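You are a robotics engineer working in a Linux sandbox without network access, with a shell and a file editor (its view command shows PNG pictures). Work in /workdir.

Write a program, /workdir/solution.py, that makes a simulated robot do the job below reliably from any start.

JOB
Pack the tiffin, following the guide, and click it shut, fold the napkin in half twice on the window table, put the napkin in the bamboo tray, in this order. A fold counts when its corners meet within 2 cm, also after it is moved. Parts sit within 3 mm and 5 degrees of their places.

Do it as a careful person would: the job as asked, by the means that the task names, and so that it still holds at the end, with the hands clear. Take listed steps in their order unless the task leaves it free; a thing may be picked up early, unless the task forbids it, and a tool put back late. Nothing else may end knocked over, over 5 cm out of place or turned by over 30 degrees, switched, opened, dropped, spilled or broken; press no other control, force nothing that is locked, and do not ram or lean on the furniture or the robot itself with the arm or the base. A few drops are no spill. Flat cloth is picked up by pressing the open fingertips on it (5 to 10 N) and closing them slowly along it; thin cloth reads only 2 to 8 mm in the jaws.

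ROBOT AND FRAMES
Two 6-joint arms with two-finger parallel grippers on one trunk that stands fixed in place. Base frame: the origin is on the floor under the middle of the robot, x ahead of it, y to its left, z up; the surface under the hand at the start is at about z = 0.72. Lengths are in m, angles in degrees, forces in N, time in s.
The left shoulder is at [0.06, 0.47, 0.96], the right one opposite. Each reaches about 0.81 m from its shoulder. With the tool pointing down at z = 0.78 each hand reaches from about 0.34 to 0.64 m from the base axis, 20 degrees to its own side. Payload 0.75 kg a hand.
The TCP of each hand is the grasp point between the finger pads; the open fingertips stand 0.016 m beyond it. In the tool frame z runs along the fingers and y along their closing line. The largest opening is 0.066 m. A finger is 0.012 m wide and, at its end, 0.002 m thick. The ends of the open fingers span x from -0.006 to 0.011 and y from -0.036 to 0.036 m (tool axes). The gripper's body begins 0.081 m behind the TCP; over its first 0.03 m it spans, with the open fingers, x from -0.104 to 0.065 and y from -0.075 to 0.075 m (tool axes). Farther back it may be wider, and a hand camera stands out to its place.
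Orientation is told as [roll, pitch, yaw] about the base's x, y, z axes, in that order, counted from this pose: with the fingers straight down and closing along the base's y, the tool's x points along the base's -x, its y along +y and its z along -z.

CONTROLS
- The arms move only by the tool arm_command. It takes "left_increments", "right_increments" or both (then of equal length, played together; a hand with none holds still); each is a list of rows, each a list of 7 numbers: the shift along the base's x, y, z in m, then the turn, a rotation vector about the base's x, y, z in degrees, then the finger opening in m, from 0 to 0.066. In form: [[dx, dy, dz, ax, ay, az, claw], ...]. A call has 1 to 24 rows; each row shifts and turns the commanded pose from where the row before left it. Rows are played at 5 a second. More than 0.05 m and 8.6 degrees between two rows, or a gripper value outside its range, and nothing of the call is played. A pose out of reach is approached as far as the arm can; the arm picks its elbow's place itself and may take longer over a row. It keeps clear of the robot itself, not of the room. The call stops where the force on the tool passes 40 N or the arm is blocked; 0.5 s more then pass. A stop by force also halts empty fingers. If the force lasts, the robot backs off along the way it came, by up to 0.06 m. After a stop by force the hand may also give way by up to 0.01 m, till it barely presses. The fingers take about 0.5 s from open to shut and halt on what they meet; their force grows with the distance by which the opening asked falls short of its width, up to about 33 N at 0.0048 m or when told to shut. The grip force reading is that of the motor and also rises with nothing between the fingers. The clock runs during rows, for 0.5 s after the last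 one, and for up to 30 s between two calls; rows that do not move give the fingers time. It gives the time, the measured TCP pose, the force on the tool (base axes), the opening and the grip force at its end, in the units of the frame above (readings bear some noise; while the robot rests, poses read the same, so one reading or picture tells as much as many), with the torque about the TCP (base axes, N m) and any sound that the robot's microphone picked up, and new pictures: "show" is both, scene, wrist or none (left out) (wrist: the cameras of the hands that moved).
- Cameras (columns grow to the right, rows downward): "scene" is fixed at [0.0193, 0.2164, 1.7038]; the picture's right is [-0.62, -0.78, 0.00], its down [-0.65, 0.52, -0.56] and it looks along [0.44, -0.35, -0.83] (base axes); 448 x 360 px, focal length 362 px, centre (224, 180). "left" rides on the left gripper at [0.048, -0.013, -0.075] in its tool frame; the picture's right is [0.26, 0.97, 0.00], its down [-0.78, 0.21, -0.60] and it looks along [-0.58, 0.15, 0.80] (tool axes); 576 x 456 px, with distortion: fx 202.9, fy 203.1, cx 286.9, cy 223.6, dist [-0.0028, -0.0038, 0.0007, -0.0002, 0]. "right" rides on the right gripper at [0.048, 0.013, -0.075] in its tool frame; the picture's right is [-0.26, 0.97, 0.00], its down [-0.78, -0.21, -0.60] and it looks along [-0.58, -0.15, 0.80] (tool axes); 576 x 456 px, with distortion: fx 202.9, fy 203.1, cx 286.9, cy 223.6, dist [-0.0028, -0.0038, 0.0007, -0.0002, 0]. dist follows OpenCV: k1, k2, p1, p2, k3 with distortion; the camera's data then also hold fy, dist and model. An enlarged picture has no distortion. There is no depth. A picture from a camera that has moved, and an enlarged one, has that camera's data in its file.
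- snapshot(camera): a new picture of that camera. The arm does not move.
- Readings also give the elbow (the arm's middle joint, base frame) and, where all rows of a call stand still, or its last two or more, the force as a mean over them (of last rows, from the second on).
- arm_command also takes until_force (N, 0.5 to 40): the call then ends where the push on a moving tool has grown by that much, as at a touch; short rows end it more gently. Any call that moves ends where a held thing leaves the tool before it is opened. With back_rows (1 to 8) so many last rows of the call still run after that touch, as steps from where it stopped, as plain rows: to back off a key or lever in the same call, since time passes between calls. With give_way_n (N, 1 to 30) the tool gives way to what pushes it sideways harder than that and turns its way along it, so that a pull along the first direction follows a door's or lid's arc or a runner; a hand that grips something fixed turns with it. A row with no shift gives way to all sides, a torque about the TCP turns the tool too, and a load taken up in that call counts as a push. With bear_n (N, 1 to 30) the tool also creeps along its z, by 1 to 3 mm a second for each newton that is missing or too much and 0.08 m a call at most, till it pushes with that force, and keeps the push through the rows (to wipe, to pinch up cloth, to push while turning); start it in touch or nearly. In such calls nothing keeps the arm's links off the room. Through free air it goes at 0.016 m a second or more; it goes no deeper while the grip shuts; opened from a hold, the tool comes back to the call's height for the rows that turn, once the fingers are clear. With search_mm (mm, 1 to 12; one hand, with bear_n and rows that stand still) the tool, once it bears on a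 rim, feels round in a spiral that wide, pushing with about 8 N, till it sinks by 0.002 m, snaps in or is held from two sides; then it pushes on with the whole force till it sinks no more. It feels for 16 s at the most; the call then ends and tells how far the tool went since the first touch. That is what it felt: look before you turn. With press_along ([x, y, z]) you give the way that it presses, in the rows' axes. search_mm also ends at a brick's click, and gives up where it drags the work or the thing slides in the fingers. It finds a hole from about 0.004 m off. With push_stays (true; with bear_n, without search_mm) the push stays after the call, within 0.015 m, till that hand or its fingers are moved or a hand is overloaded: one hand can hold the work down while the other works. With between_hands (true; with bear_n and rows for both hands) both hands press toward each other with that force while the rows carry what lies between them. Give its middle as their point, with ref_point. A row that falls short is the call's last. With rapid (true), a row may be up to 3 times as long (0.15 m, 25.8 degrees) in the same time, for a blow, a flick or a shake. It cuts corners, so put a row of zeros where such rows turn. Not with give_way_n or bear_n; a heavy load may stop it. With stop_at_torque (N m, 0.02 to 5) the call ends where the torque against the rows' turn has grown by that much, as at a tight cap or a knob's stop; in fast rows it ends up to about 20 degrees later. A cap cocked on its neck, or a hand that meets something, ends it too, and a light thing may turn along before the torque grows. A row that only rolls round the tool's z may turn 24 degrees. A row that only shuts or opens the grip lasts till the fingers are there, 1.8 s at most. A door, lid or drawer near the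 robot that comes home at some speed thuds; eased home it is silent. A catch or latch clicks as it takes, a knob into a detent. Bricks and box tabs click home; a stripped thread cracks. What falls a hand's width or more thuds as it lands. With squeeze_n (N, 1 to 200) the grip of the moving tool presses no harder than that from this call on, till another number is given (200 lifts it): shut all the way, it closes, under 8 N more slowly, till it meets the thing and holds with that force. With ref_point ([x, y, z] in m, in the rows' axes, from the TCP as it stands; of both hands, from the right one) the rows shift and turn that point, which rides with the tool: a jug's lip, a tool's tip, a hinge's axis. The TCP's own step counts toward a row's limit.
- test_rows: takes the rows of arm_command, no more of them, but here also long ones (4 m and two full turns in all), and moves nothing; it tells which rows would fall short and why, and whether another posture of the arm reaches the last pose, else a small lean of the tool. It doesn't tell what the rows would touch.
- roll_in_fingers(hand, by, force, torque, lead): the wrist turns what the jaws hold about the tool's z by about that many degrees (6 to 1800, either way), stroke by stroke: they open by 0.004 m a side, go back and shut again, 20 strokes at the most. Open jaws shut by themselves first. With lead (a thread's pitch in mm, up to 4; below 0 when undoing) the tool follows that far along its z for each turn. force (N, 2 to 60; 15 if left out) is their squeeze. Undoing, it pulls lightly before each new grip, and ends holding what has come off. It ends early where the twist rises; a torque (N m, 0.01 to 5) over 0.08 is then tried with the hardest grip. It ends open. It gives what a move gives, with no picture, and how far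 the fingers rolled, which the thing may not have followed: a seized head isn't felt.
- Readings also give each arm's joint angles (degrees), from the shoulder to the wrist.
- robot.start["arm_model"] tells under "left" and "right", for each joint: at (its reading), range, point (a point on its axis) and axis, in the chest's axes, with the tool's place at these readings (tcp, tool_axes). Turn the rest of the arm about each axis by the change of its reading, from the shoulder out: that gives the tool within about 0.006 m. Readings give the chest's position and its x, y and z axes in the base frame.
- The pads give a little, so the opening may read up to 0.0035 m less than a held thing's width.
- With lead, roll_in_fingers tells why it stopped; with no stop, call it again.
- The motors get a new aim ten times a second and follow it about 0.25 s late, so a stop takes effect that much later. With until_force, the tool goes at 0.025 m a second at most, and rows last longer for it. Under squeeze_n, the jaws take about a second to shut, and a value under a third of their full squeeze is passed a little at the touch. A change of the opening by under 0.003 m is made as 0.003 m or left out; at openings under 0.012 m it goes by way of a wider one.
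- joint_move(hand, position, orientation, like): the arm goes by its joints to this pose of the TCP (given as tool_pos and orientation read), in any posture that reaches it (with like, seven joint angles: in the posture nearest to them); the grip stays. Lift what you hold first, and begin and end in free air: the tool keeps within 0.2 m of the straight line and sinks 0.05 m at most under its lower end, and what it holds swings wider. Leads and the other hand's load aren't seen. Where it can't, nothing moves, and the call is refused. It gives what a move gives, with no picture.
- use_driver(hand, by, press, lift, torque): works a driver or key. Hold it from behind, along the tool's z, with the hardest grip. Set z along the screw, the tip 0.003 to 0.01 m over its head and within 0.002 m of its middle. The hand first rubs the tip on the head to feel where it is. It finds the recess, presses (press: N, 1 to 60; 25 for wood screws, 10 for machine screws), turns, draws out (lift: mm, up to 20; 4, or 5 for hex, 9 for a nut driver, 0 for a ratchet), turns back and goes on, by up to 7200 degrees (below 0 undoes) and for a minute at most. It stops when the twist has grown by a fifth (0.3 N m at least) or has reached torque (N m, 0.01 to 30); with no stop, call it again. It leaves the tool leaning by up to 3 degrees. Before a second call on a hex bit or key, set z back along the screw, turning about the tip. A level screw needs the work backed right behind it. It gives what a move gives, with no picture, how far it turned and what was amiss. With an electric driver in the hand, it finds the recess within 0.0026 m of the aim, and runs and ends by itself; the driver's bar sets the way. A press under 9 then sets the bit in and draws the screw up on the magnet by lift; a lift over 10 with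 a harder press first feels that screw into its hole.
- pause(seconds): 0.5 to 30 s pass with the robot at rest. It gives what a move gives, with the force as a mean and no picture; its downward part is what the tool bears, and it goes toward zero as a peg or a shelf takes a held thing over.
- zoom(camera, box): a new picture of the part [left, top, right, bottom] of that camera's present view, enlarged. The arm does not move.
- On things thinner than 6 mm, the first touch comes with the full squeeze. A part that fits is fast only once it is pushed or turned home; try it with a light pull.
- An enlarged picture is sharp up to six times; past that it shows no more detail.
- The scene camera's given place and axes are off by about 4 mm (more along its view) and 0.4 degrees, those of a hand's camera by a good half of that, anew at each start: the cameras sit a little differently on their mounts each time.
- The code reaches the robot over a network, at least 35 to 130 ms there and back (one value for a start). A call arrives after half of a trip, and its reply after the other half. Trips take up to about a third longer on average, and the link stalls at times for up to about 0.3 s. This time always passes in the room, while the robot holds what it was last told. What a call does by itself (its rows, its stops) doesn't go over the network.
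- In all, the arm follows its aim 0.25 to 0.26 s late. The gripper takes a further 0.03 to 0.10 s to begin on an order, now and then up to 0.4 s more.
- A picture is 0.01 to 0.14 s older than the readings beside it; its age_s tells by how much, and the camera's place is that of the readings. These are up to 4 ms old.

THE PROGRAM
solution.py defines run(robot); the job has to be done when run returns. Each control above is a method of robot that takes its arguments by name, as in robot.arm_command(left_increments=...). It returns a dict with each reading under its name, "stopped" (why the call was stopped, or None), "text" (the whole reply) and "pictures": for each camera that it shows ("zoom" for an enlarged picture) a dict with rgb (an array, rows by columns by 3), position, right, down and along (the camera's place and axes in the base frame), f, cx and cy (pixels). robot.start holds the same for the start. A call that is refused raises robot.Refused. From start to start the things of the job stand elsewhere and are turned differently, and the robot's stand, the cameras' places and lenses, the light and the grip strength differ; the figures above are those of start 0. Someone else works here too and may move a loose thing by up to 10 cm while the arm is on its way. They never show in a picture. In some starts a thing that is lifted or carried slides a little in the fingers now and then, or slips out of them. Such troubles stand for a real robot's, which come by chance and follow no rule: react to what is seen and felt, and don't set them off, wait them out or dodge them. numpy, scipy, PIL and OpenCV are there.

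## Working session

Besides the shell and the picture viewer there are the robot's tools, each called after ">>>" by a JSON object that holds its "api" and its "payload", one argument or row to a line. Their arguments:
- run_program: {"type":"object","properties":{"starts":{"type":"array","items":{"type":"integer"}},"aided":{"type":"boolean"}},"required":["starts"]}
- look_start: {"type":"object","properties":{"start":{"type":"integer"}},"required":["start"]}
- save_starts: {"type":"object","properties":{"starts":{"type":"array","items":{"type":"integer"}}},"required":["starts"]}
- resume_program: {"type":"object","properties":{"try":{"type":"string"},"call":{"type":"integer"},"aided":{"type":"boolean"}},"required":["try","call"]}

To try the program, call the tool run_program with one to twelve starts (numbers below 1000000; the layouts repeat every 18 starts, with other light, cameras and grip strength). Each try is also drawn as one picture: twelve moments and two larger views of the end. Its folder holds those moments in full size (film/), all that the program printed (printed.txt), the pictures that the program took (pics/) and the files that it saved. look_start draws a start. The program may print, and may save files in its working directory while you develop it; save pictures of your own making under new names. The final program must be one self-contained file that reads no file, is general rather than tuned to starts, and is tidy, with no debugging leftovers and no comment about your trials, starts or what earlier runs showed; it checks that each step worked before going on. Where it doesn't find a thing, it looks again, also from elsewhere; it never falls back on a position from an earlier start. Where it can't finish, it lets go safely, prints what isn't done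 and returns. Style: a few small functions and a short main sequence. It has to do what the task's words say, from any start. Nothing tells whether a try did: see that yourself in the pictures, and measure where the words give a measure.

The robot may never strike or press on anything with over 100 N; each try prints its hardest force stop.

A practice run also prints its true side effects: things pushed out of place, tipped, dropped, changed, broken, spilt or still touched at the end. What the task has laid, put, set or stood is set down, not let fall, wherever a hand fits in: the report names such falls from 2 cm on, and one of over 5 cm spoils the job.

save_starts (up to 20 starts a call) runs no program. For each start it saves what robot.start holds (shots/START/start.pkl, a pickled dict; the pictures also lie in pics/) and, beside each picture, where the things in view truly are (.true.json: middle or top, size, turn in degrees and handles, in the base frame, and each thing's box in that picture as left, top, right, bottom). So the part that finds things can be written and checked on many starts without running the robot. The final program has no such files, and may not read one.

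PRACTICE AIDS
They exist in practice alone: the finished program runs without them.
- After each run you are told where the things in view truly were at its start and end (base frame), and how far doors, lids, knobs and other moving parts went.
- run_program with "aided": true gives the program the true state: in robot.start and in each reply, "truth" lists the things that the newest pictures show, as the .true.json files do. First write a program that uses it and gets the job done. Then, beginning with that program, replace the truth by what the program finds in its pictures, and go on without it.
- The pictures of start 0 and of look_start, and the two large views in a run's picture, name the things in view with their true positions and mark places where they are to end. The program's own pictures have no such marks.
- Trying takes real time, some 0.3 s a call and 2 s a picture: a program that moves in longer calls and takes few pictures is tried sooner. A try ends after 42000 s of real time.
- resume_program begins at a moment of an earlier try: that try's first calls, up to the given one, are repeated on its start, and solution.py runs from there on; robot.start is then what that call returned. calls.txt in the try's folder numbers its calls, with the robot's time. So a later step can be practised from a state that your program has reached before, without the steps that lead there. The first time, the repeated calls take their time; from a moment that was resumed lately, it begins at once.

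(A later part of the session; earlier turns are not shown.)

View /workdir/runs/149_start18/m.png

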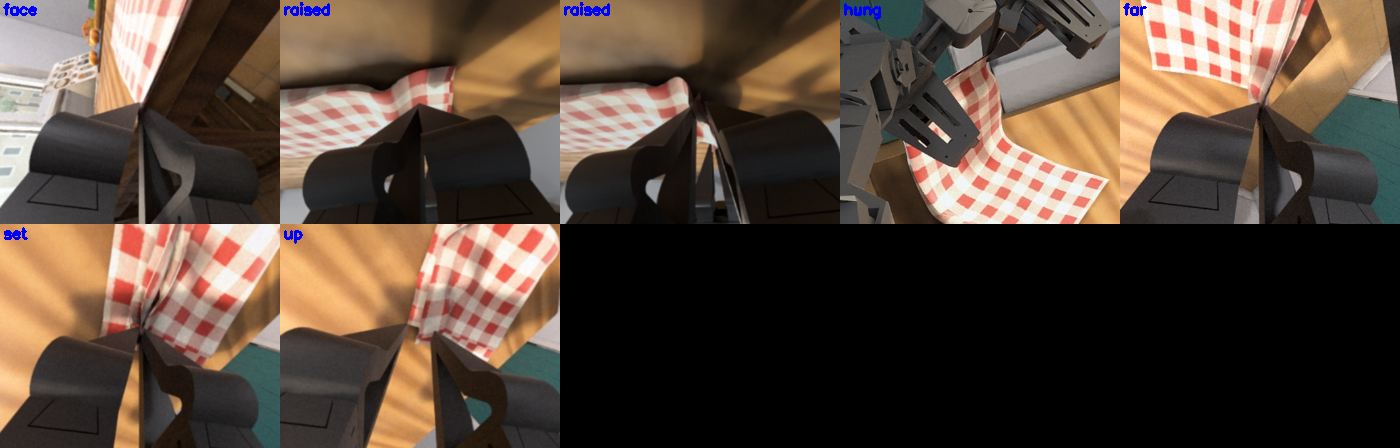

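```bash
cd /workdir && wc -l src/*.py
```

```text
   82 src/10_head.py
  193 src/20_arm.py
  141 src/30_view.py
  116 src/40_calib.py
  206 src/50_things.py
   65 src/55_survey.py
  365 src/60_tiffin.py
  566 src/70_napkin.py
   22 src/90_main.py
 1756 total
137 (t59, resume 135_start3/258): hem-stack scoop depth .025 takes only the top pair
138: deeper hem-stack scoop jams. -> HANDOVER: turn +69 (open side to +y), reuse overhang/pinch_corner, hang, R face-pinches hem stack ~50mm from corner, drags over -y rim toward +y, lean .7 (old/70_napkin_J.py = before)
139: 33mm overhang of 4 layers droops -> jam; keep 20
140: handover itself works; L stub 17 missed the top layer -> overhang 30, wide-open pinch from below
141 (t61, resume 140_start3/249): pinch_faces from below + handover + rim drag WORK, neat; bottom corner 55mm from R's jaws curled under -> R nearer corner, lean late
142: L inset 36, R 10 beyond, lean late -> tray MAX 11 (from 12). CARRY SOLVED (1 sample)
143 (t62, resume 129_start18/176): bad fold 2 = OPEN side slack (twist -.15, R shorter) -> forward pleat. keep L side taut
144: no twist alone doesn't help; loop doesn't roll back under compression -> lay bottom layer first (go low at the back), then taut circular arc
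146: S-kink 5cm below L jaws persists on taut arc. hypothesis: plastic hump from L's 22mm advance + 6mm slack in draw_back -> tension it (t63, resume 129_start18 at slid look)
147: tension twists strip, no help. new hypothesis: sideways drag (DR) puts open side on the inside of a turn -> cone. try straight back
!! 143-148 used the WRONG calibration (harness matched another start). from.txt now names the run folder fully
```

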